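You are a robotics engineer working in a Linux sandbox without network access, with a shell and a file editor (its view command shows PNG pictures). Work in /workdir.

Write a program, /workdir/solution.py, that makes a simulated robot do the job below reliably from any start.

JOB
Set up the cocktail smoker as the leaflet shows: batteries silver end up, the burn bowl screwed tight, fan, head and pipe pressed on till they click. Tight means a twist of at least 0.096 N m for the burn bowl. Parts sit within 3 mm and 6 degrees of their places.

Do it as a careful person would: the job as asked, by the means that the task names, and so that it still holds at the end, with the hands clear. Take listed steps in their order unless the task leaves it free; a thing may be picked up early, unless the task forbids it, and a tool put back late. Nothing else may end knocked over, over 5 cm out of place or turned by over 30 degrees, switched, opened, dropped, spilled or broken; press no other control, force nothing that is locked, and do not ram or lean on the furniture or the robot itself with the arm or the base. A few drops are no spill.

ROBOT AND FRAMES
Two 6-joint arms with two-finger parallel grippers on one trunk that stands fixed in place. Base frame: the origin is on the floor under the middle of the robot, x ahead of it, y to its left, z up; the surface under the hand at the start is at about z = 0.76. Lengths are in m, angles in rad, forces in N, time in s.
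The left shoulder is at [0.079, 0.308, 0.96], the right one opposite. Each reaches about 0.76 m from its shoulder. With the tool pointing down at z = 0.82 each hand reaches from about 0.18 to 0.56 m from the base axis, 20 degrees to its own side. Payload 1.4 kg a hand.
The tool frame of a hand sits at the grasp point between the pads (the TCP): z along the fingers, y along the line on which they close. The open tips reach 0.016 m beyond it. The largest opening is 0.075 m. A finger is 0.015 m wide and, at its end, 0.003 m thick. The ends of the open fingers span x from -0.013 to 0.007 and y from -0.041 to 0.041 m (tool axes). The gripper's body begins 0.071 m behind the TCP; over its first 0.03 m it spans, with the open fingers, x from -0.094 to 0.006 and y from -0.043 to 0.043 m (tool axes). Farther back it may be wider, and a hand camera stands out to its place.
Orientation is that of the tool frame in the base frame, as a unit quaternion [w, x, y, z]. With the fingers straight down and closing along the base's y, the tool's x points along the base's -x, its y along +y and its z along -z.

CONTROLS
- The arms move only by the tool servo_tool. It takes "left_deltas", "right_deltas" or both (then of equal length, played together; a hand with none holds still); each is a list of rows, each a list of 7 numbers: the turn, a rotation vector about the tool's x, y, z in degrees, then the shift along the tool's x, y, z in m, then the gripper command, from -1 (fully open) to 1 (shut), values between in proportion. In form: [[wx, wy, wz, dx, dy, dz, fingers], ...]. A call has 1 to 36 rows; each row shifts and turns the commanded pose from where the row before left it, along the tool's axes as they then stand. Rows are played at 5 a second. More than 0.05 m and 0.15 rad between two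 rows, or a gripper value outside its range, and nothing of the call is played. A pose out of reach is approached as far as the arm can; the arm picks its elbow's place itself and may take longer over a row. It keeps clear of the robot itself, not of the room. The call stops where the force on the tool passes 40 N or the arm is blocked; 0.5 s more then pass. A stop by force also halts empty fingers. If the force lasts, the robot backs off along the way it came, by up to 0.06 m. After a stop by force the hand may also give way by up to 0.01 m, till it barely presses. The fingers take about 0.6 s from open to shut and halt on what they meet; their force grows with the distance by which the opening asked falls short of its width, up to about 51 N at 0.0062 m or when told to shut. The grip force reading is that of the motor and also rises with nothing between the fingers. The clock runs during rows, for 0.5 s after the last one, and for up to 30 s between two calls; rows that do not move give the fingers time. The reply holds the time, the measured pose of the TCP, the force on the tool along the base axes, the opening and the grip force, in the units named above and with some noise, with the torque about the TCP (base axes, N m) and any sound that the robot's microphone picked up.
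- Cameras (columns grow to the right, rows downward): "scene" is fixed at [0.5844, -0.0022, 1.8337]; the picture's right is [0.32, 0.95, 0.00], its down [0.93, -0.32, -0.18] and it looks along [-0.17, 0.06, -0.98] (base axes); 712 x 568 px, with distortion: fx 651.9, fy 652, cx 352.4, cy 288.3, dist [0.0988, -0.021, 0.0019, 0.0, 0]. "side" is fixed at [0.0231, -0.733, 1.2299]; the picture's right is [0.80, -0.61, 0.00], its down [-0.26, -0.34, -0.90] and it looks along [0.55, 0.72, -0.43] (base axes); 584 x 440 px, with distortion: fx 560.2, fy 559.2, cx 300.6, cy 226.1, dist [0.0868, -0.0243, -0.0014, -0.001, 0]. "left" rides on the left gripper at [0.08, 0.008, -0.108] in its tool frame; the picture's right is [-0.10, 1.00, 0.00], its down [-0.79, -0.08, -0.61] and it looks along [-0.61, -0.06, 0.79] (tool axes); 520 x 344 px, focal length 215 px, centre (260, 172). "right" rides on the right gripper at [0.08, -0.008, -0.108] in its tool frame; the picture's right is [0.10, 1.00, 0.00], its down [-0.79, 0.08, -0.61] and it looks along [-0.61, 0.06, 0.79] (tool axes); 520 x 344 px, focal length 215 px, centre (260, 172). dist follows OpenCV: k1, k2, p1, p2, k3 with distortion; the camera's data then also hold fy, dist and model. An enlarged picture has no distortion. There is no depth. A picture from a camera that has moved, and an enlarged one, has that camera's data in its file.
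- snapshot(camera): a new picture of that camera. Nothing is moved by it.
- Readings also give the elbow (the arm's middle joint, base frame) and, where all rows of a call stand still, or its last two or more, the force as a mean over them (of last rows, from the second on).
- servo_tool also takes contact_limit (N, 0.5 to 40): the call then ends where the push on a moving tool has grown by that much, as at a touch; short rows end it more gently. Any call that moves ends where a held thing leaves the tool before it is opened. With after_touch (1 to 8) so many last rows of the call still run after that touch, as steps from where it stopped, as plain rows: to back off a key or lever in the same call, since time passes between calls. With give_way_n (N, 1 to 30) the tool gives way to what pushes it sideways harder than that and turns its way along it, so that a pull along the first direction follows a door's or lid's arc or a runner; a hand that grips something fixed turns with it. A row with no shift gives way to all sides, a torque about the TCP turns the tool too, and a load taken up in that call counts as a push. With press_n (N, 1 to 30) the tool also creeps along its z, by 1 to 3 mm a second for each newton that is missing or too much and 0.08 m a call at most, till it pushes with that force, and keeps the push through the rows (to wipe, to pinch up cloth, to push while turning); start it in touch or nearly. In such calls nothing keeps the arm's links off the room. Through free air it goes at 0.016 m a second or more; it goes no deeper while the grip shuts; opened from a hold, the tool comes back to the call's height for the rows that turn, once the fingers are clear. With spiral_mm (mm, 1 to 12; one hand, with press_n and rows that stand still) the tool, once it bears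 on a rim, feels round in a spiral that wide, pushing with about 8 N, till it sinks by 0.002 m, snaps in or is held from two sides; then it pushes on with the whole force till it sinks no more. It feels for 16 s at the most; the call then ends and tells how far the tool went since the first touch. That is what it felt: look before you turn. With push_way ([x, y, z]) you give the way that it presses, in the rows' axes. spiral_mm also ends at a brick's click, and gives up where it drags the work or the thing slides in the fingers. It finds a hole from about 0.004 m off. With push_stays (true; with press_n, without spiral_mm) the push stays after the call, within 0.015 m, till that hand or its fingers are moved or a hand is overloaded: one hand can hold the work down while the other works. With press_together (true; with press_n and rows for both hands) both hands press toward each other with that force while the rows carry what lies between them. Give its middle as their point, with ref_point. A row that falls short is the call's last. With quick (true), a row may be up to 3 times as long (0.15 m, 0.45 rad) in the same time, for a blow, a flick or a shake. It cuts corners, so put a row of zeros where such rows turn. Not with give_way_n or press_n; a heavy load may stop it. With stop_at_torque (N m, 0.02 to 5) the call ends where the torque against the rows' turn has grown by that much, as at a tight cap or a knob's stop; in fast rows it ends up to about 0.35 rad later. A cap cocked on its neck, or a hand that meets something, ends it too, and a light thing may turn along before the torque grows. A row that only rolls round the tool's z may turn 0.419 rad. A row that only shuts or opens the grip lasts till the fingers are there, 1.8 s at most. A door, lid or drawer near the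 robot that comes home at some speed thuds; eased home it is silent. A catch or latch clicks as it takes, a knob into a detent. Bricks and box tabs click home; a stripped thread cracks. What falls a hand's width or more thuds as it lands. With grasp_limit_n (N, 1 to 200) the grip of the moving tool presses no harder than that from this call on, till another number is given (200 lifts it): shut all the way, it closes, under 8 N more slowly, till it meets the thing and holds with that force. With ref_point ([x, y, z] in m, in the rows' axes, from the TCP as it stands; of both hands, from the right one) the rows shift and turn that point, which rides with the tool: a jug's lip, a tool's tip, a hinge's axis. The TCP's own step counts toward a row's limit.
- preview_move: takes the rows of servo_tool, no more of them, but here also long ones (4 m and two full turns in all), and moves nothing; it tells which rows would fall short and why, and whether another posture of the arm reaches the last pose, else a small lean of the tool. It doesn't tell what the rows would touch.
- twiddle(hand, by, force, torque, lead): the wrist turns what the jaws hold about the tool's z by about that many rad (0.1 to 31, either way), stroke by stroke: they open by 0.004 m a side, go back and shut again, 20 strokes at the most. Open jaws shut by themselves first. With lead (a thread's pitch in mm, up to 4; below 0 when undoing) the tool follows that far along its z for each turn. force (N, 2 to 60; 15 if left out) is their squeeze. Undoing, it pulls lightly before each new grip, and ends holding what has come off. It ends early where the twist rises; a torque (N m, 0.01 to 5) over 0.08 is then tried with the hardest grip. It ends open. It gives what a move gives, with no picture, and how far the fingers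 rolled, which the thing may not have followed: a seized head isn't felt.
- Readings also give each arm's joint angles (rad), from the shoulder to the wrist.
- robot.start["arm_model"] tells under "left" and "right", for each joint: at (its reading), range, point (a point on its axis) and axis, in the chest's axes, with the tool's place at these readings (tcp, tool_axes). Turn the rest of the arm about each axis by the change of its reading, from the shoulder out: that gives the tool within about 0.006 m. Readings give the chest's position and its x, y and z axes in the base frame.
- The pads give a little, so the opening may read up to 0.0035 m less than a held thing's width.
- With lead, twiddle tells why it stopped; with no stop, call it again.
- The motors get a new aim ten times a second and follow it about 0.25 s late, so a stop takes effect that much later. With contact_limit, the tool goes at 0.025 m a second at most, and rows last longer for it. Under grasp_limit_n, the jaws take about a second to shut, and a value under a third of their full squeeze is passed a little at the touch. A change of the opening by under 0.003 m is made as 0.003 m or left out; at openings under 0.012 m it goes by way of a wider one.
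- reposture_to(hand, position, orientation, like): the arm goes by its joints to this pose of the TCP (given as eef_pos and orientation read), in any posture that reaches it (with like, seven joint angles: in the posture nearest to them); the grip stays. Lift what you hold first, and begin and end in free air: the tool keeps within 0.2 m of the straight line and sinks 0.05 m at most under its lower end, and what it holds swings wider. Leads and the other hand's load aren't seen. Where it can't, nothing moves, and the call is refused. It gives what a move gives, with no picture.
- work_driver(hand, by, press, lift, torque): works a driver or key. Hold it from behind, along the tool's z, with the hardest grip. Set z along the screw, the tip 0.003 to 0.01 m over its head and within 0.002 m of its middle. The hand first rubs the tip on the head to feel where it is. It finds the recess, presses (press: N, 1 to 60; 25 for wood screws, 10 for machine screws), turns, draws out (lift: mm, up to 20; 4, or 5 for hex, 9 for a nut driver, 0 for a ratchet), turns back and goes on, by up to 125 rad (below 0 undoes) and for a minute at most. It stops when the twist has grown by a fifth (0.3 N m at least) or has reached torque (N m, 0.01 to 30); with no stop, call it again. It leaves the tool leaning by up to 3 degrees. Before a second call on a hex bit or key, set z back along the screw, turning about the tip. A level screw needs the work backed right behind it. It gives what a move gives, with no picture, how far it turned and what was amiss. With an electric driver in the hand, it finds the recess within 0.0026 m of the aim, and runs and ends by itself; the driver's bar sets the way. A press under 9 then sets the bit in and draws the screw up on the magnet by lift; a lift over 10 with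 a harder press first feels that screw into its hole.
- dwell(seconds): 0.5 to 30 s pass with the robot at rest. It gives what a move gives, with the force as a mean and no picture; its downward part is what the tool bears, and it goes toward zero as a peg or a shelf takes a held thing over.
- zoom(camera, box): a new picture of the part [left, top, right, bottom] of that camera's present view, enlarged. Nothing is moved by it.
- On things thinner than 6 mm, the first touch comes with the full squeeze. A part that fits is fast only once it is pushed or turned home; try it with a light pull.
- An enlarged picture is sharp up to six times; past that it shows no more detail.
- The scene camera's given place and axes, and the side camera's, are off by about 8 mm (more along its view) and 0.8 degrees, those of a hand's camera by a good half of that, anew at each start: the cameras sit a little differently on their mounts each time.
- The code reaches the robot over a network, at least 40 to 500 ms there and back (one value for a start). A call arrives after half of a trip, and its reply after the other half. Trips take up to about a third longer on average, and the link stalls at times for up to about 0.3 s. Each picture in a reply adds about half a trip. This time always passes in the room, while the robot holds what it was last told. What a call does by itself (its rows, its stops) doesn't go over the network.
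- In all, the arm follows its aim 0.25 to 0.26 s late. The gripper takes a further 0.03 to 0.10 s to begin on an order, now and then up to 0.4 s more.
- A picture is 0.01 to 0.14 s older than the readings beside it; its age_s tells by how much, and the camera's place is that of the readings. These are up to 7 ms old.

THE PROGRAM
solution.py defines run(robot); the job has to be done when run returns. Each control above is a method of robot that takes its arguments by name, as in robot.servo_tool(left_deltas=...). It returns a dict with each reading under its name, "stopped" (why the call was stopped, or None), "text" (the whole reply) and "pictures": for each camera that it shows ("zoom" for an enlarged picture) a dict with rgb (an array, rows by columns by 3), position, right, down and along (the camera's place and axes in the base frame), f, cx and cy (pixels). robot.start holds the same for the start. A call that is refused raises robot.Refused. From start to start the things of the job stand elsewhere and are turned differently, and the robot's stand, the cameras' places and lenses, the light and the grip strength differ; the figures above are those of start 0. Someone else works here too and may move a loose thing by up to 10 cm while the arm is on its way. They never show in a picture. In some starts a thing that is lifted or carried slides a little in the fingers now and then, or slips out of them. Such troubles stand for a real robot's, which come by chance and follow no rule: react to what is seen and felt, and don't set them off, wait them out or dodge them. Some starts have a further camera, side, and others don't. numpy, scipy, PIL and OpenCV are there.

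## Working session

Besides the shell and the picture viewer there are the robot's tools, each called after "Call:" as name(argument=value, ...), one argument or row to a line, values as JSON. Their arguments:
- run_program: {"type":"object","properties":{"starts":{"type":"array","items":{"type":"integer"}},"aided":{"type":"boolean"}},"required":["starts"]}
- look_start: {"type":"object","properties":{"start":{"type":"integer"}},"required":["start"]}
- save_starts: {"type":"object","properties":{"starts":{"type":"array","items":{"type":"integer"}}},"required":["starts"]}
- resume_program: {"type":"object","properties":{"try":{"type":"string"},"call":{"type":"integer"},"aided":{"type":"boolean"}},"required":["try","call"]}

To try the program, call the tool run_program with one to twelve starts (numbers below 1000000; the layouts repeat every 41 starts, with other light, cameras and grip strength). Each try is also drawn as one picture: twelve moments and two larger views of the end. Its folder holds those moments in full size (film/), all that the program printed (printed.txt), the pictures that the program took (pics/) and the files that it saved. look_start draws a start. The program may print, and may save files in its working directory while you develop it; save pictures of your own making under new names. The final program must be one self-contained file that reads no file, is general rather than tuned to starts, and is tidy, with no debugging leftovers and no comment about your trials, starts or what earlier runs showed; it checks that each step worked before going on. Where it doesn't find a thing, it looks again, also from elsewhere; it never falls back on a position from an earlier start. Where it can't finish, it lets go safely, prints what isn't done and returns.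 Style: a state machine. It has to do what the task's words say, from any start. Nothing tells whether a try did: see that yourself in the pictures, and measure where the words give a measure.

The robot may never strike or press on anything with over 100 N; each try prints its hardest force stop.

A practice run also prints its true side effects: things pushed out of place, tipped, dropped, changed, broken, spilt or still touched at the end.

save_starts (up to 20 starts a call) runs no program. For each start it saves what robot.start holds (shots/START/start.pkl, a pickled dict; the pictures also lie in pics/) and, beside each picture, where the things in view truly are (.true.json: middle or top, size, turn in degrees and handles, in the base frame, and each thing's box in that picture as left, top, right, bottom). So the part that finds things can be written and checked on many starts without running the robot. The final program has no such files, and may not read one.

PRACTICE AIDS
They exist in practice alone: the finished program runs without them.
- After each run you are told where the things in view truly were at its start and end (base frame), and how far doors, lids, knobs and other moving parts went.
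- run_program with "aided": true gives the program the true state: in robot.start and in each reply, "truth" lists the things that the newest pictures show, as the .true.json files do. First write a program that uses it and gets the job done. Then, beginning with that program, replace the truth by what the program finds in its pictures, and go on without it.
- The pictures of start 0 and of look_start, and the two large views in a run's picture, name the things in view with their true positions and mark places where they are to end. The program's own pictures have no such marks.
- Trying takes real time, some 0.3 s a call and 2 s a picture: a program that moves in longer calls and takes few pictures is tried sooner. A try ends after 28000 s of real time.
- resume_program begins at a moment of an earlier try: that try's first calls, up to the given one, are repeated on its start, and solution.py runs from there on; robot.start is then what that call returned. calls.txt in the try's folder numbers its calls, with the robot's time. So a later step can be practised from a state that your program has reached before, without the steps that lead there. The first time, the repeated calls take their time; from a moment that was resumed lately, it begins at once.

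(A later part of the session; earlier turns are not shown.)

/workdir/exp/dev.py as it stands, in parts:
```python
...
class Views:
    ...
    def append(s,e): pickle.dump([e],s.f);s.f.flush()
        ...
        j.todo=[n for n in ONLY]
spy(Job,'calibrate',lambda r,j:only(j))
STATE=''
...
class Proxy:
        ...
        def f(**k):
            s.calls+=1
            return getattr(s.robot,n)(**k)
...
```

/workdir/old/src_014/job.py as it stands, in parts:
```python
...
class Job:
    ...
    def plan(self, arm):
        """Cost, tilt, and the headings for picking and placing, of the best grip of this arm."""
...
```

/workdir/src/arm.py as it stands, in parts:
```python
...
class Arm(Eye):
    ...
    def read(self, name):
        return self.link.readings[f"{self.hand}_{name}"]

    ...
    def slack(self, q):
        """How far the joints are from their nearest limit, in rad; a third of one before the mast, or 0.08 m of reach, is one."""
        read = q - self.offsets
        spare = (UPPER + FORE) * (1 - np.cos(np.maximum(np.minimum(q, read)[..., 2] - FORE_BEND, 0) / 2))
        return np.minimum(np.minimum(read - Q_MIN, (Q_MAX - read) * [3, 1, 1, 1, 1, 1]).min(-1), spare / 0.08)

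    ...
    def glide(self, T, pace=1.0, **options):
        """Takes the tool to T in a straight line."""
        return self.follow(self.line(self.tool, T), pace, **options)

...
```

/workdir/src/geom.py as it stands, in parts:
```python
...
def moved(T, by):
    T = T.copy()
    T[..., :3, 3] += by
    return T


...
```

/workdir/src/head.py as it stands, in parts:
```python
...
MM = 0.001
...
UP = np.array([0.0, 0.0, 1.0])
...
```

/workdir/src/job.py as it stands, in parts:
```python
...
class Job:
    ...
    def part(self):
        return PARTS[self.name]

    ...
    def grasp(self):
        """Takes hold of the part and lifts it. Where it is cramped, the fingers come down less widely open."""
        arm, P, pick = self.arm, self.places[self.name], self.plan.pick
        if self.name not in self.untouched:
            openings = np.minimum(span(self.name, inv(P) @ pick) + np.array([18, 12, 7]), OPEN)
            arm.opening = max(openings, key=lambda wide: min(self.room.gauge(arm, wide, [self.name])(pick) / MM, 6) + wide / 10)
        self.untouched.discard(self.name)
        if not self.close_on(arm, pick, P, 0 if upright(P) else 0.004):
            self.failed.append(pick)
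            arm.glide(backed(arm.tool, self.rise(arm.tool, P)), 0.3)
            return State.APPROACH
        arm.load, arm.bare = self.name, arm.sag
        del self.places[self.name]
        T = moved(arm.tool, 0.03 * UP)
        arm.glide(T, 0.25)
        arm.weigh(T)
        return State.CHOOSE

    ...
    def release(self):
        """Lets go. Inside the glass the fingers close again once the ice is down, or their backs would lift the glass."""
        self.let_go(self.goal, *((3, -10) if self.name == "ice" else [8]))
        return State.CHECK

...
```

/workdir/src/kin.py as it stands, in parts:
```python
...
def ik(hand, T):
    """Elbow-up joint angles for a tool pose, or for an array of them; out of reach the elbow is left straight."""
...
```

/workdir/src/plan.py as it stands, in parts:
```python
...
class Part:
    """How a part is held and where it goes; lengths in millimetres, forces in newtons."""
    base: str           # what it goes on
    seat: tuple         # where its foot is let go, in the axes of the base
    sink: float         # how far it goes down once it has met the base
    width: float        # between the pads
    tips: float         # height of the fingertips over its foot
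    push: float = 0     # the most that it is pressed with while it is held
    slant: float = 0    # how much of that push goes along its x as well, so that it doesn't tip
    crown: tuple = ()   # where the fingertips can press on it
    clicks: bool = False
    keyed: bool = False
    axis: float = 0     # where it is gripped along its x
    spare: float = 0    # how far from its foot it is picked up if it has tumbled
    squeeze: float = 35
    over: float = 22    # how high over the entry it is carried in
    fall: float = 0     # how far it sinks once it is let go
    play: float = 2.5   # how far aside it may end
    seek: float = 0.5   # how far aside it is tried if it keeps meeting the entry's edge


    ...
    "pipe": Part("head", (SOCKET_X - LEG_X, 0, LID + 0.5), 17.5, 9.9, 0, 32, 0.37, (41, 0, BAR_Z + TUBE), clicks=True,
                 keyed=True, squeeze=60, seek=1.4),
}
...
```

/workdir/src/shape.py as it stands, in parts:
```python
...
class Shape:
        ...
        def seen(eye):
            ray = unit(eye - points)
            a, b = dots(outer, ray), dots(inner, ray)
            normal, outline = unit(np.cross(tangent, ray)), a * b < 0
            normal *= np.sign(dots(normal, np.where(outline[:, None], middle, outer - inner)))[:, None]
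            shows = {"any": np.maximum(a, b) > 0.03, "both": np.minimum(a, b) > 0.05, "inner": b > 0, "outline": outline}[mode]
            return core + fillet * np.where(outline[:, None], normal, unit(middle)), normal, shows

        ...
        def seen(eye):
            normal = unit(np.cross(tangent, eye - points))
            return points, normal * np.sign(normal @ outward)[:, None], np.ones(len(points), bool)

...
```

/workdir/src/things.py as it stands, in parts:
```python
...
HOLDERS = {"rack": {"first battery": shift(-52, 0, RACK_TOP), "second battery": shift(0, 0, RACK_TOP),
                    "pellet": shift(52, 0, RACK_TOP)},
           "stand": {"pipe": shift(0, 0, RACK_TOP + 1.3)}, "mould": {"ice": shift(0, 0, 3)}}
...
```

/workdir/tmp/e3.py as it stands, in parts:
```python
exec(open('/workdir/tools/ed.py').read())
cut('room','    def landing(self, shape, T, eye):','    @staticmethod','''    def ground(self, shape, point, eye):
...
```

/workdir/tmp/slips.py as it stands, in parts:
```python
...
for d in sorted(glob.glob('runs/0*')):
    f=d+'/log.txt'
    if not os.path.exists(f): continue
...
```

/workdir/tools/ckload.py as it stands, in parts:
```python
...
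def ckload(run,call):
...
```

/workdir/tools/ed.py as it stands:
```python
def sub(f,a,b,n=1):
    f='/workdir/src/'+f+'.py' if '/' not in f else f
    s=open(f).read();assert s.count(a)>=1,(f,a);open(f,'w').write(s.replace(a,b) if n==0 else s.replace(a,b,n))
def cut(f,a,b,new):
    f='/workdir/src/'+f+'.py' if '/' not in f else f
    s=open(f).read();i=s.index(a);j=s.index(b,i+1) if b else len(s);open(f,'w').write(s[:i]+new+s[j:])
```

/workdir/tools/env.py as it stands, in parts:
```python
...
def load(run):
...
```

View /workdir/tmp/a.png

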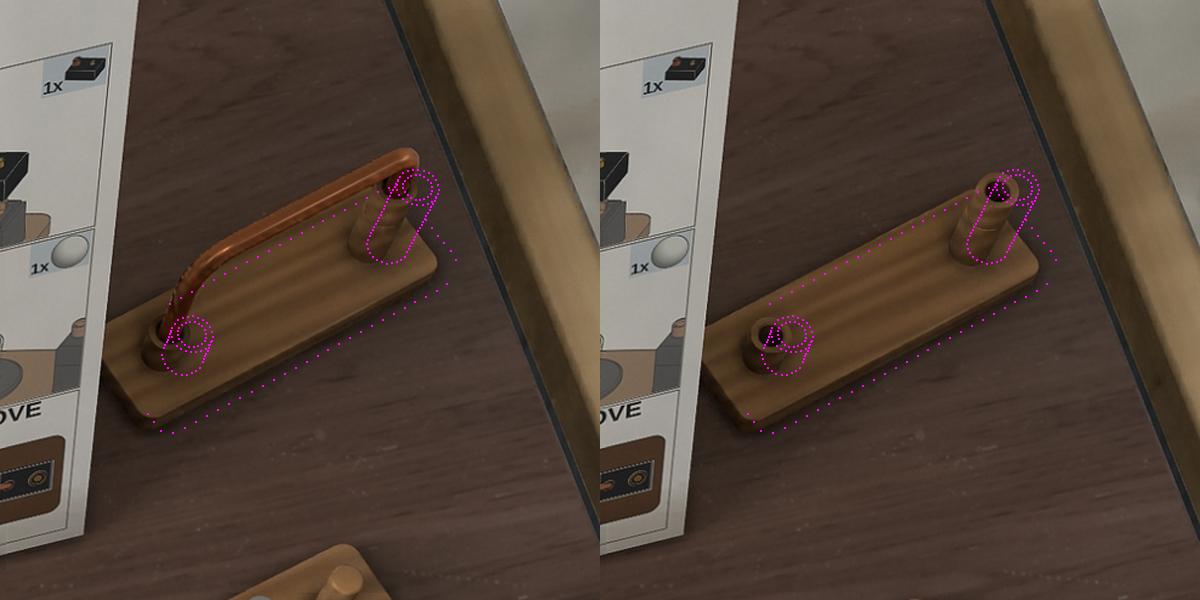

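```bash
cd /workdir && sed -n 40,200p src/plan.py; grep -n "def rack_shape" -A10 src/things.py; grep -n "def mould_shape" -A8 src/things.py; grep -n "^RACK_TOP\|SHORT_LEG.*=\|RACK_TOP.* = " src/things.py
```

```text
}
Plan = namedtuple("Plan", "cost arm pick put taker meeting grip", defaults=(np.inf, *[None] * 6))
HEADINGS = np.radians(np.arange(0, 360, 10))


def span(name, G):
    """How wide a part is between the pads in the grip G; a tumbled head is held by its body rather than its socket."""
    return (np.abs(G[1:3, 1]) * [54, LID]).max() if name == "head" and G[0, 3] > 0 else PARTS[name].width


def side_grip(point, R):
    """Tool pose with the axes R and a pad on each side of the upright through a point, the fingertips reaching down to it."""
    return pose(R, point - R[2] @ [8.5, 0, 8] * MM * UP - R @ PAD)


def bar_grip(along, lean, heading, tilt):
    """Tool pose, in the pipe's axes, across its bar: tilted along it and leaning about it.

    The pads have to keep off the bends, or their squeeze rolls the pipe into line with the fingers.
    """
    return pose(rx(lean) @ tool_axes(heading, tilt), np.array([along, 0, BAR_Z]) * MM) @ shift(8, 0, -5)


def fitting_grips(name):
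    """Rows of grips, in the part's axes, that can put it in place, and what each row costs.

    The grips of one row differ only by a turn of a round part about its axis.
    """
    part = PARTS[name]
    if name == "pipe":
        specs = corners((-27, 0, 27), np.radians(np.arange(-100, 101, 10)), (0, np.pi), np.radians(np.arange(-30, 46, 15)))
        along, lean, _, tilt = specs.T
        costs = 4 * np.abs(lean) + 10 * np.maximum(np.abs(lean) - 1.1, 0) + 6 * np.abs(tilt) + (27 - along) / 6
        return np.array([[bar_grip(*spec)] for spec in specs]), costs
    tilts, point = np.radians(np.arange(0, 66, 5)), np.array([part.axis, 0, part.tips]) * MM
    grips = np.array([[side_grip(point, tool_axes(heading, tilt)) for heading in HEADINGS] for tilt in tilts])
    return (grips.reshape(-1, 1, 4, 4), np.repeat(5 * tilts, len(HEADINGS))) if part.keyed else (grips, 5 * tilts)


def rescue_grips(name, P):
    """Grips, in the part's axes, that take it up from the tumbled pose P, and what each costs."""
    spots, specs = [((0, 0, PARTS[name].spare), P[:3, 2])], []
    if name == "pipe":
        spots = [((x, 0, BAR_Z), P[:3, 0]) for x in (-27, 0, 27)] + [((x, 0, 46), P[:3, 2]) for x in (LEG_X, -LEG_X)]
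    if name == "head":
        spots = [([30, 0, LID / 2] + P[2, :3] * [0, 21, 9], P[:3, 0])]
    for spot, axis in spots:
        point = apply(P, np.array(spot) * MM)
        point[2] = max(point[2] - 0.009, apply(P, SHAPES[name].points)[:, 2].min() + MM)
        headings = HEADINGS if abs(axis[2]) > 0.7 else np.arctan2(axis[1], axis[0]) + np.array([0, np.pi])
        specs += product([point], headings, np.radians(np.arange(-20, 51, 5)))
    grips = np.array([side_grip(point, tool_axes(heading, tilt)) for point, heading, tilt in specs])
    return inv(P) @ grips, np.array([3 * abs(tilt) for _, _, tilt in specs])


def backed(T, by):
    """The tool pose drawn back upward, the pads staying in their planes."""
    return moved(T, by * unit(UP - T[2, 1] * T[:3, 1]))


def strain(arm, tools, lift=0.0, gauge=None):
    """How ill each of the tool poses suits the arm, given that it has to come down to them from lift above."""
    q = ik(arm.hand, tools)
    slack, above = arm.slack(q), arm.slack(ik(arm.hand, moved(tools, lift * UP)))
    cost = 12 * np.maximum(0.5 - slack, 0) + 12 * np.maximum(0.3 - above, 0)
    cost += 0.3 * q[..., 5] ** 2 + 2 * (q[..., 4] - np.pi / 2) ** 2
    cost[np.minimum(slack, above) < 0.08] = np.inf
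    if gauge:
        room = np.array([min(gauge(backed(T, by)) for by in (0, 0.015)) for T in tools[cost < np.inf]])
        cramped = np.maximum(0.008 - room, 0) / 0.003 + (room < 0.001) * (15 - room / MM)
        cost[cost < np.inf] += np.where(room > -0.01, cramped, np.inf)
    return cost


class Planner:
    """Chooses the arms and the grips that take a part from where it is to its goal."""

    def __init__(self, room, name, goal, failed):
        self.room, self.name, self.part, self.failed = room, name, PARTS[name], failed
        self.place, (self.grips, self.costs) = room.bodies()[name][1], fitting_grips(name)
        self.puts = {}
        for arm in room.arms.values():
            gauge = room.gauge(arm, self.part.width + 5, [*SIDE, name, *["glass"] * (name == "ice")])
            costs = strain(arm, goal @ self.grips, (self.part.sink + self.part.over) * MM, gauge)
            if name == "pipe":
                rolled = [turned(goal, rot(goal[:3, 0] * a), apply(goal, BAR_Z * MM * UP)) for a in (-0.12, 0.12)]
                costs = (costs + np.minimum(np.max([strain(arm, P @ self.grips, 0.02) for P in rolled], 0), 20)) / 2
                costs[self.grips[..., 0, 3] < 0.014] = np.inf
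            self.puts[arm] = self.costs + costs.min(1), goal @ self.grips[range(len(costs)), costs.argmin(1)]

    def picking(self, arm, grips):
        """What it costs to pick the part up by each grip; those like one that has failed cost more."""
        tools, width = self.place @ grips, span(self.name, grips.reshape(-1, 4, 4)[0])
        costs = strain(arm, tools, 0.05, self.room.gauge(arm, min(width + 14, OPEN), SIDE))
        for T in self.failed:
            costs += 3 * (np.abs((tools - T) * [1, 1, 1, 10]).max((-2, -1)) < 0.3)
        return costs

    def direct(self, arm):
        picks, (puts, tools) = self.picking(arm, self.grips), self.puts[arm]
        row = (picks.min(1) + puts).argmin()
        return Plan(picks[row].min() + puts[row], arm, self.place @ self.grips[row, picks[row].argmin()], tools[row])

    def lifts(self, arm):
        """The grips by which this arm might pick the part up without having to put it in place, and their costs."""
        grips, costs = (self.grips[:, 0], self.costs / 8) if upright(self.place) else rescue_grips(self.name, self.place)
        return grips, costs + self.picking(arm, grips)

    def shifted(self, arm):
        """The part is only picked up, to be put down where it can be gripped better."""
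        grips, costs = self.lifts(arm)
        return Plan(costs.min() + 40, arm, self.place @ grips[costs.argmin()])

    def apart(self, *grips):
        """How far two hands are from each other while they hold the part by these grips; their bodies need twice the room."""
        rooms = []
        for one, other in permutations(grips):
            points, hand = hand_skin(round(span(self.name, one) + 14)), hand_shape(round(span(self.name, other) + 14))
            rooms += [self.room.clearance(apply(one, some), [(hand, other)]) / times
                      for some, times in ((points, 1), (points[points[:, 2] < -0.06], 2))]
        return min(rooms)

    def relayed(self, giver, taker, puts, tools):
        """One hand picks the part up and passes it to the other, which turns it farther than one wrist can."""
        firsts, picks = ([inv(giver.hold)], np.zeros(1)) if giver.load else self.lifts(giver)
        chosen = [k for k in picks.argsort()[:60] if picks[k] < picks.min() + 15]
        rows = [(row, G) for row in puts.argsort() if puts[row] < puts.min() + 20 for G in self.grips[row, ::3]][:60]
        if not chosen or not rows:
            return Plan()
        turns = corners(*map(np.radians, (range(0, 360, 15), range(0, 121, 30), range(0, 360, 30))), (-0.06, 0, 0.06))
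        middle = pose(p=-SHAPES[self.name].middle)
        meetings = np.array([pose(rz(a) @ ry(b) @ rz(c), [0.33, y, 0.96]) @ middle for a, b, c, y in turns])
        gives = np.array([picks[k] + strain(giver, meetings @ firsts[k]) + turns[:, 1] for k in chosen])
        takes = np.array([puts[row] + np.maximum(*[strain(taker, meetings @ G @ shift(0, 0, z), 0.02) for z in (0, -60)])
                          for row, G in rows])
        totals = np.array([(give + takes).min(1) for give in gives])
        best = Plan()
        for a, b in zip(*np.unravel_index(totals.argsort(None), totals.shape)):
            if totals[a, b] >= best.cost:
                break
            first, (row, second) = firsts[chosen[a]], rows[b]
            room = self.apart(first, second)
            cost = totals[a, b] + max(0.02 - room, 0) / 0.003
            if room > 0.004 and cost < best.cost:
                best = Plan(cost, giver, self.place @ first, tools[row], taker, meetings[(gives[a] + takes[b]).argmin()], second)
        return best

    def swapped(self, giver, taker):
        """The free hand takes the part from the other: to put it in place, or else to hand it back in a better grip."""
        held, wanted = inv(giver.hold), self.grips[self.puts[giver][0].argmin(), 0]
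        free = [self.apart(G, held) > 0.01 and self.apart(G, wanted) > 0.01 for G in self.grips[:, 0]]
        choices = self.puts[taker], (np.where(free, 15 + self.costs / 8, np.inf), [None] * len(free))
        return min((self.relayed(giver, taker, *choice) for choice in choices), key=lambda plan: plan.cost)

    def best(self):
        arms = self.room.arms.values()
        plans = [self.direct(arm) for arm in arms] if upright(self.place) or self.name == "glass" else []
        if not upright(self.place) or self.name == "pipe":
            plans += [self.relayed(giver, taker, *self.puts[taker]) for giver, taker in permutations(arms)]
            plans += [self.shifted(arm) for arm in arms]
        return min(plans, key=lambda plan: plan.cost)
37:def rack_shape():
38-    s = Shape()
39-    s.plate(79.3, 25.6, 8, RACK_TOP, 1.7, (24, 8, 2))
40-    s.socket(-52, 11.8, RACK_TOP, 27.6)
41-    s.socket(0, 11.8, RACK_TOP, 27.6)
42-    return s
43-
44-
45-def stand_shape():
46-    """The pipe's holder, in the pipe's axes."""
47-    s = Shape()
156:def mould_shape():
157-    s = Shape()
158-    s.rim(circle(22, 40), (0, 0, 9.8), (0, 90), "outline", BLUE)
159-    s.rim(circle(22, 40), (0, 0, 9.8), (0, 90), "both")
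160-    s.rim(circle(22, 40), (0, 0, 0), (0, -90), "outline", BLUE)
161-    s.lathe(0, 22, np.linspace(1, 9, 4), BLUE)
162-    s.prism(circle(22, 20)[0], (0, 0), 0, 9.8)
163-    return s
164-
7:RACK_TOP, LEG_X, BAR_Z, SHORT_LEG, BEND, TUBE = 14, 60.2, 75.5, 29.6, 18.2, 4.8
```

```bash
cd /workdir && cat > tmp/h3.py <<'E'
exec(open('/workdir/tools/ckload.py').read())
import glob
from multiprocessing import Pool
def one(d):
    run=d.split('/')[-1];out={};seen=set()
    for c in sorted(int(f.split('_')[-1][:-4]) for f in glob.glob(d+'/ck_*.pkl')):
        k=pickle.load(open(f'{d}/ck_{c}.pkl','rb'))
        if k['state'] not in('carry','hand_over'): continue
        n=k['job']['todo'][0]
        if n in seen: continue
        seen.add(n)
        for h,seats in HOLDERS.items():
            if n in seats and h in k['places']:
                j=ckload(run,c)
                T=j.arm.tool
                out[n]=((T-j.plan.pick)[2,3]*1e3,j.arm.slack(ik(j.arm.hand,moved(j.plan.pick,.045*UP))),j.arm.slack(ik(j.arm.hand,moved(j.plan.pick,.03*UP))))
    return out
with Pool(2) as p: R=p.map(one,sorted(glob.glob('/workdir/runs/0[45][139]_start*')))
for n in ('first battery','second battery','pellet','ice','pipe'):
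    a=np.array([r[n] for r in R if n in r]);print(n,len(a),np.percentile(a[:,0],[0,10,50,100]),'slack45',a[:,1].min().round(2),'slack30',a[:,2].min().round(2))
E
python tmp/h3.py
```

```text
first battery 33 [23.4  25.87 28.44 31.47] slack45 0.88 slack30 0.93
second battery 33 [24.29 26.95 29.15 33.17] slack45 0.82 slack30 0.87
pellet 33 [27.23 28.74 31.14 36.97] slack45 0.9 slack30 0.95
ice 31 [26.03 27.38 30.3  32.33] slack45 0.66 slack30 0.71
pipe 31 [23.46 23.75 25.91 30.44] slack45 0.36 slack30 0.36
```

```bash
cd /workdir && python - <<'E'
exec(open('tools/ed.py').read())
sub('plan','''    over: float = 22 ''','''    lift: float = 30    # how far it is drawn straight up from where it stood
    over: float = 22 ''')
sub('plan','keyed=True, squeeze=60, seek=1.4)','keyed=True, squeeze=60, lift=48, seek=1.4)')
sub('job','''        T = moved(arm.tool, 0.03 * UP)
        arm.glide(T, 0.25)''','''        T = moved(arm.tool, self.part.lift * MM * UP)
        arm.glide(T, 0.25)''')
import glob,re,collections
C=collections.defaultdict(list)
for d in sorted(glob.glob('runs/0[45][1239]_start*')):
    try: s=open(d+'/log.txt').read()
    except: continue
    if '== finish' not in s or 'calibrate' not in s: continue
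    c=collections.Counter(re.findall(r"== insert \['(.*?)'\]",s))
    for n,k in c.items(): C[n].append(k)
    if max(c.values(),default=0)>3: print(d,c.most_common(1))
for n,l in C.items(): print(n,sorted(collections.Counter(l).items()))
E
```

```text
runs/051_start125 [('fan', 5)]
runs/051_start133 [('fan', 5)]
first battery [(1, 44)]
second battery [(1, 42), (2, 2)]
fan [(1, 37), (2, 3), (3, 2), (5, 2)]
head [(1, 39), (2, 5)]
bowl [(1, 44)]
pellet [(1, 43), (2, 1)]
glass [(1, 42), (2, 1)]
ice [(1, 43)]
dome [(1, 42)]
pipe [(1, 41), (2, 1)]
```

```bash
cd /workdir && for s in 125 133; do sed -n "/^== approach \['fan'\]/,/^== approach \['head'\]/p" runs/051_start$s/log.txt | grep -v "set board" | cut -c1-170; done
```

```text
== approach ['fan'] t 225.3 real 575 call 179
  plan ('right', '4.3', '(35 30)', '(24 30)') None
  locate fan 0.92 152 moved [-0.4 -0.1 -0.4 deg | -0.6 0.3 -1.6 mm] 1
  locate fan 0.80 148 moved [-0.3 0.1 0.3 deg | -0.8 1.7 0.5 mm] 1
== grasp ['fan'] t 235.6 real 589 call 183
  settle True [-0.75 -0.24 -1.24]
  grip (0, 45) 30.8 50.0
== carry ['fan'] t 245.6 real 605 call 188
== align ['fan'] t 253.5 real 624 call 190
  locate fan 0.69 237 moved [-0.1 -0.2 -0.1 deg | -0.2 0.7 -0.9 mm] goal [0.2 -0.4 89.8 deg | -3.9 -1.1 30.9 mm] 2
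  settle True [ 0.14 -0.26  0.49]
  locate fan 0.71 231 moved [0.2 -0.1 0.3 deg | 0.2 -0.5 -0.0 mm] goal [0.3 -0.0 89.9 deg | 0.7 0.3 16.9 mm] 2
  settle True [-0.38  0.56 -0.24]
  locate fan 0.69 230 moved [-0.1 0.2 0.0 deg | -0.0 0.2 0.2 mm] goal [-0.2 0.1 90.2 deg | -0.8 -0.4 16.5 mm] 2
== insert ['fan'] t 276.6 real 688 call 215
    play [0.6 -0.1 90.3 deg | -2.3 2.1 8.1 mm] F [-1.47 -0.71  5.08] M [-0.09, 0.05, -0.07] w 30.8
  locate fan 0.73 228 moved [0.0 -0.0 -0.1 deg | 0.0 -0.1 0.7 mm] goal [0.7 -0.1 90.2 deg | -2.2 2.1 8.9 mm] 2
    play [1.1 -0.2 90.1 deg | -2.8 4.5 23.4 mm] F [-0.3  0.  -0.7] M [0.02, -0.04, -0.01] w 30.8
== align ['fan'] t 284.0 real 709 call 225
  locate fan 0.69 239 moved [-0.1 0.3 -0.1 deg | -0.3 0.2 -1.2 mm] goal [0.7 -0.0 90.1 deg | -2.8 4.0 22.2 mm] 2
  settle True [-0.15  0.25 -0.3 ]
  locate fan 0.69 233 moved [-0.0 -0.2 -0.0 deg | 0.3 -0.0 1.4 mm] goal [0.2 -0.1 90.4 deg | -0.2 0.2 17.6 mm] 2
== insert ['fan'] t 295.4 real 744 call 239
    play [0.6 -0.3 90.4 deg | -0.9 1.6 7.8 mm] F [1.   1.09 5.55] M [-0.01, 0.02, -0.02] w 30.8
  locate fan 0.71 228 moved [0.0 -0.0 -0.3 deg | 0.3 -0.4 0.7 mm] goal [0.6 -0.3 90.1 deg | -0.5 1.9 8.5 mm] 2
    play [1.0 -0.3 90.6 deg | -1.4 4.1 23.2 mm] F [-4.1 -2.2 -2.1] M [0.02, -0.04, -0.03] w 30.8
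== align ['fan'] t 303.1 real 764 call 249
  locate fan 0.69 235 moved [-0.0 0.4 0.0 deg | -0.4 -0.1 -0.6 mm] goal [0.7 -0.1 90.5 deg | -1.6 3.8 22.7 mm] 2
  settle True [ 0.37  0.4  -0.7 ]
  locate fan 0.70 233 moved [0.1 -0.3 -0.2 deg | 1.2 -2.0 0.5 mm] goal [0.3 -0.4 90.1 deg | 1.6 1.1 16.3 mm] 2
  settle True [-0.48 -0.03 -1.36]
  locate fan 0.70 228 moved [0.1 -0.0 0.0 deg | 0.5 -0.8 0.0 mm] goal [-0.1 0.1 89.9 deg | 0.9 -0.5 15.2 mm] 2
== insert ['fan'] t 315.8 real 798 call 268
    play [0.2 0.0 90.0 deg | -0.4 1.1 7.2 mm] F [ 0.17 -0.27  3.68] M [-0.03, 0.01, -0.01] w 30.8
  locate fan 0.69 226 moved [0.1 -0.0 -0.2 deg | 0.1 0.2 0.5 mm] goal [0.3 0.1 89.9 deg | -0.6 1.2 7.7 mm] 2
    play [0.4 -0.0 90.1 deg | -2.3 1.3 20.7 mm] F [ 3.   2.8 -1.8] M [0.02, -0.04, 0.02] w 30.8
== carry ['fan'] t 323.2 real 822 call 278
== align ['fan'] t 327.6 real 833 call 280
  locate fan 0.69 237 moved [-0.3 0.1 0.0 deg | -1.4 2.7 -1.2 mm] goal [-0.0 -0.3 89.9 deg | -2.7 0.6 32.8 mm] 2
  settle True [ 0.59 -0.22 -1.14]
  locate fan 0.65 232 moved [0.3 -0.1 0.2 deg | 0.2 -0.2 1.1 mm] goal [0.4 0.0 90.3 deg | 0.9 1.3 16.4 mm] 2
  settle True [ 0.55 -0.24 -0.64]
  locate fan 0.67 232 moved [-0.1 0.1 -0.1 deg | 0.0 0.1 -0.0 mm] goal [-0.1 -0.0 90.1 deg | 0.6 1.1 15.8 mm] 2
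== insert ['fan'] t 347.7 real 884 call 304
    play [0.1 0.1 90.3 deg | 0.5 1.4 7.0 mm] F [-2.98 -1.55  3.62] M [-0.01, -0.03, -0.02] w 30.8
  locate fan 0.68 229 moved [0.1 -0.2 0.1 deg | 0.4 -0.3 1.2 mm] goal [0.4 -0.0 90.3 deg | 0.8 1.7 8.2 mm] 2
    play [0.1 0.1 90.3 deg | 1.3 2.0 18.3 mm] F [ 0.1 -0.1 -1. ] M [0.0, -0.02, -0.01] w 30.8
== align ['fan'] t 354.9 real 903 call 314
  locate fan 0.70 240 moved [-0.1 0.1 0.1 deg | -0.4 0.4 -1.0 mm] goal [-0.1 0.2 90.3 deg | 1.2 1.6 17.3 mm] 2
  settle True [ 0.55 -0.11  0.7 ]
  locate fan 0.67 234 moved [0.2 -0.2 0.2 deg | 0.4 -0.1 0.9 mm] goal [0.3 -0.2 90.2 deg | -0.6 0.7 18.1 mm] 2
  settle True [-0.03  0.01 -1.72]
  locate fan 0.66 231 moved [-0.3 -0.1 -0.1 deg | 0.1 -0.2 0.0 mm] goal [-0.2 -0.3 90.1 deg | -0.7 -0.1 14.8 mm] 2
== insert ['fan'] t 371.7 real 947 call 334
    play [-0.3 -0.2 90.3 deg | -0.8 0.6 6.4 mm] F [-1.9  -0.86  3.7 ] M [0.0, -0.01, -0.04] w 30.8
    play [0.6 0.1 90.1 deg | -0.6 1.0 7.7 mm] F [2.4 1.2 0.9] M [-0.04, 0.06, 0.02] w 30.8
== press ['fan'] t 376.9 real 956 call 336
    play [0.3 0.3 90.1 deg | -0.4 -0.8 0.6 mm] F [1.81 1.38 0.84] M [-0.01, -0.01, -0.02] w 30.8
    play [-0.1 0.5 90.1 deg | -0.0 -1.2 -1.4 mm] F [-0.31 -0.01  4.77] M [-0.02, -0.08, -0.03] w 30.8
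    play [-0.2 0.5 90.2 deg | -0.1 -2.0 -3.1 mm] F [-1.31 -1.14  8.37] M [-0.01, -0.06, 0.01] w 30.8
   !! right None ['heard: snap']
    play [-0.5 0.7 90.2 deg | 0.3 -2.8 -5.4 mm] F [ 0.64  1.06 13.67] M [-0.07, -0.09, 0.0] w 30.8
    play [0.3 0.3 90.1 deg | -0.2 -0.3 -0.3 mm] F [-2.5 -0.7 -2.9] M [-0.04, -0.13, -0.05] w 30.8
    play [0.2 0.2 90.0 deg | -0.1 -0.2 0.0 mm] F [-1.8  0.6 -4. ] M [-0.15, -0.18, -0.02] w 30.8
== release ['fan'] t 387.4 real 985 call 342
  grip (40, 200) 39.8 0.1
== check ['fan'] t 390.7 real 990 call 344
  grip (75.0,) 74.7 0.1
  locate fan 0.82 293 moved [0.3 -0.3 17.6 deg | -0.1 -0.2 -1.3 mm] goal [0.3 -0.3 17.6 deg | -0.1 -0.2 -1.3 mm] 2
== approach ['head'] t 392.1 real 998 call 353
== approach ['fan'] t 313.8 real 753 call 209
  plan ('right', '4.3', '(27 30)', '(34 30)') None
  locate fan 0.88 153 moved [-0.4 -0.2 -0.1 deg | -3.2 -0.3 -1.4 mm] 1
  locate fan 0.83 148 moved [-0.5 0.1 0.2 deg | -0.9 1.4 0.4 mm] 1
== grasp ['fan'] t 326.0 real 771 call 213
  settle True [-0.98  0.37 -0.39]
  grip (0, 45) 31.0 41.0
== carry ['fan'] t 337.6 real 787 call 218
== align ['fan'] t 343.0 real 804 call 219
  locate fan 0.70 214 moved [-0.5 0.0 0.2 deg | 0.7 -0.9 -1.6 mm] goal [0.3 -0.4 100.0 deg | 0.7 2.2 33.1 mm] 2
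  settle True [-0.65 -0.16  0.01]
  locate fan 0.69 211 moved [-0.1 -0.1 -0.1 deg | -0.0 -0.2 0.1 mm] goal [-0.1 -0.2 100.2 deg | 0.3 -0.6 16.7 mm] 2
== insert ['fan'] t 352.6 real 836 call 234
    play [0.3 -0.4 100.4 deg | -0.7 0.9 7.5 mm] F [-0.31 -0.35  4.14] M [-0.04, 0.05, 0.0] w 31.0
  locate fan 0.67 208 moved [-0.1 -0.1 -0.1 deg | 0.1 0.7 0.4 mm] goal [0.3 -0.5 100.3 deg | -1.4 0.9 7.9 mm] 2
    play [0.5 -0.6 100.6 deg | -2.1 1.6 22.0 mm] F [-1.  -0.7 -1. ] M [-0.02, -0.01, -0.04] w 31.0
== align ['fan'] t 362.9 real 861 call 244
  locate fan 0.71 215 moved [-0.0 0.2 0.1 deg | -0.2 0.1 -1.2 mm] goal [0.3 -0.5 100.6 deg | -2.3 1.3 20.8 mm] 2
  settle True [-0.25 -0.04  0.05]
  locate fan 0.69 217 moved [0.1 0.1 0.1 deg | 0.2 -0.6 1.0 mm] goal [0.0 0.1 100.4 deg | 0.5 0.1 17.6 mm] 2
== insert ['fan'] t 380.1 real 904 call 259
    play [0.2 0.1 100.7 deg | -1.1 1.3 7.5 mm] F [1.2  0.52 6.33] M [-0.04, 0.01, -0.08] w 31.0
  locate fan 0.68 204 moved [-0.1 -0.3 -0.1 deg | 0.2 0.4 0.7 mm] goal [0.4 -0.2 100.6 deg | -1.6 1.4 8.2 mm] 2
    play [0.5 -0.2 100.8 deg | -2.3 1.2 20.5 mm] F [-0.5  0.3 -0.7] M [0.01, -0.01, -0.02] w 31.0
== align ['fan'] t 390.5 real 929 call 269
  locate fan 0.71 214 moved [-0.1 0.0 -0.0 deg | -0.3 0.6 -1.0 mm] goal [0.3 -0.3 100.7 deg | -2.6 0.9 19.5 mm] 2
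  settle True [-0.55 -0.06 -0.24]
  locate fan 0.68 212 moved [0.2 -0.1 0.1 deg | 0.2 0.4 1.1 mm] goal [0.2 0.0 100.5 deg | -0.3 -1.0 17.4 mm] 2
== insert ['fan'] t 395.9 real 951 call 280
    play [0.5 0.1 100.6 deg | -1.9 -0.1 7.0 mm] F [-1.5  -1.51  4.96] M [-0.03, -0.01, -0.01] w 31.0
  locate fan 0.67 200 moved [-0.3 -0.3 -0.1 deg | 0.4 -0.2 0.9 mm] goal [0.5 -0.4 100.5 deg | -1.7 0.2 7.9 mm] 2
    play [1.1 0.0 100.9 deg | -4.2 1.7 24.0 mm] F [ 2.6  1.1 -0.8] M [0.01, 0.0, -0.01] w 31.0
== carry ['fan'] t 406.1 real 977 call 290
== align ['fan'] t 410.8 real 990 call 292
  locate fan 0.69 219 moved [-0.2 0.2 -0.1 deg | 0.2 -0.3 -1.2 mm] goal [0.5 -0.3 100.5 deg | -2.5 1.6 34.4 mm] 2
  settle True [-0.55 -0.15  0.73]
  locate fan 0.68 219 moved [-0.0 -0.2 -0.1 deg | 0.3 -0.6 1.1 mm] goal [0.2 -0.0 100.6 deg | 1.1 0.4 18.3 mm] 2
== insert ['fan'] t 429.4 real 1037 call 310
    play [0.4 0.0 100.6 deg | 0.9 1.1 7.4 mm] F [0.76 1.11 5.89] M [-0.02, 0.0, 0.0] w 31.0
  locate fan 0.67 214 moved [0.2 -0.1 0.0 deg | 0.2 -0.2 0.8 mm] goal [0.6 0.1 100.7 deg | 1.1 1.3 8.2 mm] 2
    play [0.4 0.0 100.6 deg | 1.6 1.3 20.0 mm] F [-0.9 -1.  -0.7] M [-0.04, -0.02, -0.02] w 31.0
== align ['fan'] t 439.7 real 1061 call 320
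  locate fan 0.69 217 moved [0.2 0.3 0.2 deg | -0.6 0.4 -0.9 mm] goal [0.2 0.5 100.7 deg | 1.6 1.1 19.1 mm] 2
  settle True [-0.11  0.11 -1.69]
  locate fan 0.68 216 moved [-0.2 -0.2 -0.1 deg | -0.0 -0.1 0.9 mm] goal [-0.1 -0.2 100.7 deg | -0.9 -0.2 15.7 mm] 2
== insert ['fan'] t 445.1 real 1083 call 331
    play [-0.3 0.0 100.6 deg | 0.3 -0.8 0.6 mm] F [0.   0.3  0.71] M [-0.05, 0.04, 0.0] w 31.0
    play [-0.2 -0.0 100.6 deg | -0.0 -0.3 0.3 mm] F [-2.2 -1.5 -0.2] M [0.03, 0.0, 0.02] w 31.0
== press ['fan'] t 451.5 real 1095 call 333
    play [-0.0 0.1 100.8 deg | -0.0 -0.5 -1.3 mm] F [1.66 1.44 6.8 ] M [-0.01, 0.0, 0.01] w 31.0
    play [-0.2 0.4 100.9 deg | 0.1 -1.3 -2.5 mm] F [-2.7  -1.46  7.17] M [0.04, -0.02, 0.0] w 31.0
    play [-0.3 0.5 100.9 deg | 0.2 -1.6 -4.1 mm] F [-3.06 -1.91 11.75] M [0.02, 0.02, -0.01] w 31.0
   !! right None ['heard: snap']
    play [-0.8 0.7 101.1 deg | 0.2 -2.2 -6.0 mm] F [-2.26 -0.77 15.56] M [0.02, -0.04, 0.01] w 31.0
    play [-0.1 0.2 101.1 deg | 0.4 -0.3 -1.2 mm] F [-4.  -1.8  1.4] M [-0.01, -0.06, -0.03] w 31.0
    play [-0.0 0.3 101.3 deg | 0.2 -0.1 0.4 mm] F [ 4.8  4.3 -3.5] M [0.02, -0.11, -0.06] w 31.0
== release ['fan'] t 462.6 real 1146 call 339
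  grip (40, 200) 39.8 0.0
== check ['fan'] t 465.9 real 1153 call 341
  grip (75.0,) 74.9 0.0
  locate fan 0.81 294 moved [0.3 -0.2 28.9 deg | -0.1 -0.1 -1.3 mm] goal [0.3 -0.2 28.9 deg | -0.1 -0.1 -1.3 mm] 2
== approach ['head'] t 467.4 real 1167 call 350
```

```bash
cd /workdir && python - <<'E'
import glob,re,collections
for part,nxt in (('fan','head'),('head','bowl')):
  n=0
  for d in sorted(glob.glob('runs/0[345][0-9]_start*')):
    try: s=open(d+'/log.txt').read()
    except: continue
    m=re.search(r"== press \['%s'\](.*?)== release(.*?)== (?!check)(\w+)"%part,s,re.S)
    if not m: continue
    n+=1
    if 'snap' not in m[1]:
        print(part,d,[x for x in re.findall(r"\| \S+ \S+ (\S+) mm",m[1])],re.findall(r'goal (.*)',m[2])[-1:],m[3])
  print(part,n)
E
```

```text
fan 86
head runs/031_start10 ['0.6', '-1.8', '-3.9', '-6.2', '-8.1', '-13.0', '-0.6', '1.8'] ['[-2.1 -2.4 1.4 deg | 0.4 -0.0 1.2 mm] 2'] poke
head runs/033_start12 ['1.6', '-0.3', '-4.1', '-6.5', '-9.7', '-16.3', '-0.5', '0.8'] ['[-1.0 -1.9 0.2 deg | 0.3 0.0 0.5 mm] 2'] poke
head runs/037_start42 ['1.7', '0.0', '-1.2', '-2.8', '-6.8', '-13.0', '1.2', '4.0'] ['[-0.2 -0.1 1.9 deg | 0.3 -0.5 2.8 mm] 2'] poke
head runs/037_start43 ['1.1', '-1.8', '-3.8', '-5.5', '-7.7', '-13.8', '0.0', '1.2'] ['[-2.5 -3.5 1.3 deg | 0.3 -0.0 2.1 mm] 2'] poke
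head runs/038_start43 ['1.5', '-1.7', '-3.7', '-5.6', '-8.6', '-13.6', '0.0', '1.5'] ['[-1.8 -2.5 0.6 deg | 0.3 -0.0 1.3 mm] 2'] poke
head runs/038_start50 ['1.6', '-0.2', '-1.6', '-3.5', '-6.2', '-12.3', '1.8', '5.0'] ['[-1.0 -1.0 -0.6 deg | 0.1 -0.1 3.6 mm] 2'] poke
head runs/039_start48 ['1.4', '-2.1', '-4.3', '-6.1', '-9.4', '-12.2', '0.2', '1.1'] ['[-1.7 -2.5 0.2 deg | 0.2 -0.1 1.3 mm] 2'] poke
head runs/039_start51 ['1.6', '0.1', '-1.5', '-3.5', '-7.2', '-12.4', '1.3', '2.6'] ['[0.3 -0.3 2.0 deg | 0.3 0.0 2.5 mm] 2'] poke
head runs/039_start54 ['1.5', '-1.1', '-4.3', '-5.1', '-7.5', '-11.3', '-1.1', '-0.3'] ['[-0.5 -1.9 0.9 deg | 0.2 -0.1 0.2 mm] 2'] poke
head runs/042_start51 ['1.6', '-1.6', '-3.8', '-6.0', '-9.3', '-13.8', '-0.5', '1.6'] ['[-1.5 -2.2 0.6 deg | 0.4 0.0 0.8 mm] 2'] poke
head runs/042_start87 ['2.5', '0.2', '-2.7', '-3.4', '-6.1', '-10.0', '-0.7', '1.1'] ['[-1.8 -1.3 0.2 deg | 0.2 0.0 0.7 mm] 2'] poke
head runs/042_start89 ['1.7', '-0.8', '-2.2', '-4.2', '-7.7', '-10.3', '1.1', '2.8'] ['[0.4 -0.5 1.1 deg | 0.2 0.2 2.8 mm] 2'] poke
head runs/043_start91 ['1.2', '-0.8', '-1.9', '-3.6', '-7.3', '-10.5', '1.8', '2.3'] ['[-1.8 -1.2 -0.0 deg | 0.2 -0.1 2.6 mm] 2'] poke
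head runs/043_start92 ['1.7', '-1.7', '-4.5', '-5.8', '-8.9', '-14.1', '-0.2', '1.9'] ['[-2.0 -2.6 0.9 deg | 0.4 -0.1 1.3 mm] 2'] poke
head runs/043_start94 ['1.5', '-0.6', '-2.7', '-4.4', '-7.5', '-14.3', '0.9', '2.9'] ['[-1.4 -4.0 1.2 deg | 0.1 -0.0 2.2 mm] 2'] poke
head runs/043_start95 ['1.9', '0.1', '-2.5', '-4.6', '-6.8', '-11.4', '-0.5', '0.5'] ['[-2.2 -1.3 1.2 deg | 0.3 -0.0 0.6 mm] 2'] poke
head runs/043_start97 ['1.8', '-0.2', '-2.4', '-4.4', '-6.8', '-9.4', '-0.8', '-0.3'] ['[-1.5 -2.3 -0.3 deg | 0.1 0.1 0.5 mm] 2'] poke
head runs/049_start102 ['1.9', '-0.8', '-3.2', '-4.6', '-6.9', '-12.4', '-1.1', '0.5'] ['[-1.4 -1.5 0.3 deg | 0.2 -0.1 0.5 mm] 2'] poke
head runs/049_start105 ['2.3', '0.5', '-0.2', '-1.3', '-3.6', '-7.8', '1.9', '2.7'] ['[0.2 -0.1 2.2 deg | 0.2 0.1 2.7 mm] 2'] poke
head runs/049_start107 ['1.6', '-1.0', '-3.9', '-5.3', '-6.8', '-10.6', '-0.7', '1.4'] ['[-1.5 -2.2 0.7 deg | 0.2 0.1 0.7 mm] 2'] poke
head runs/051_start123 ['2.7', '0.1', '-2.6', '-3.4', '-5.9', '-12.2', '-0.6', '0.4'] ['[-0.9 -2.0 0.2 deg | 0.4 -0.1 0.4 mm] 2'] poke
head runs/051_start130 ['1.7', '-0.8', '-5.7', '-7.1', '-10.6', '-13.6', '-1.2', '1.0'] ['[-0.8 -2.0 0.4 deg | 0.3 0.0 0.2 mm] 2'] poke
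head 85
```

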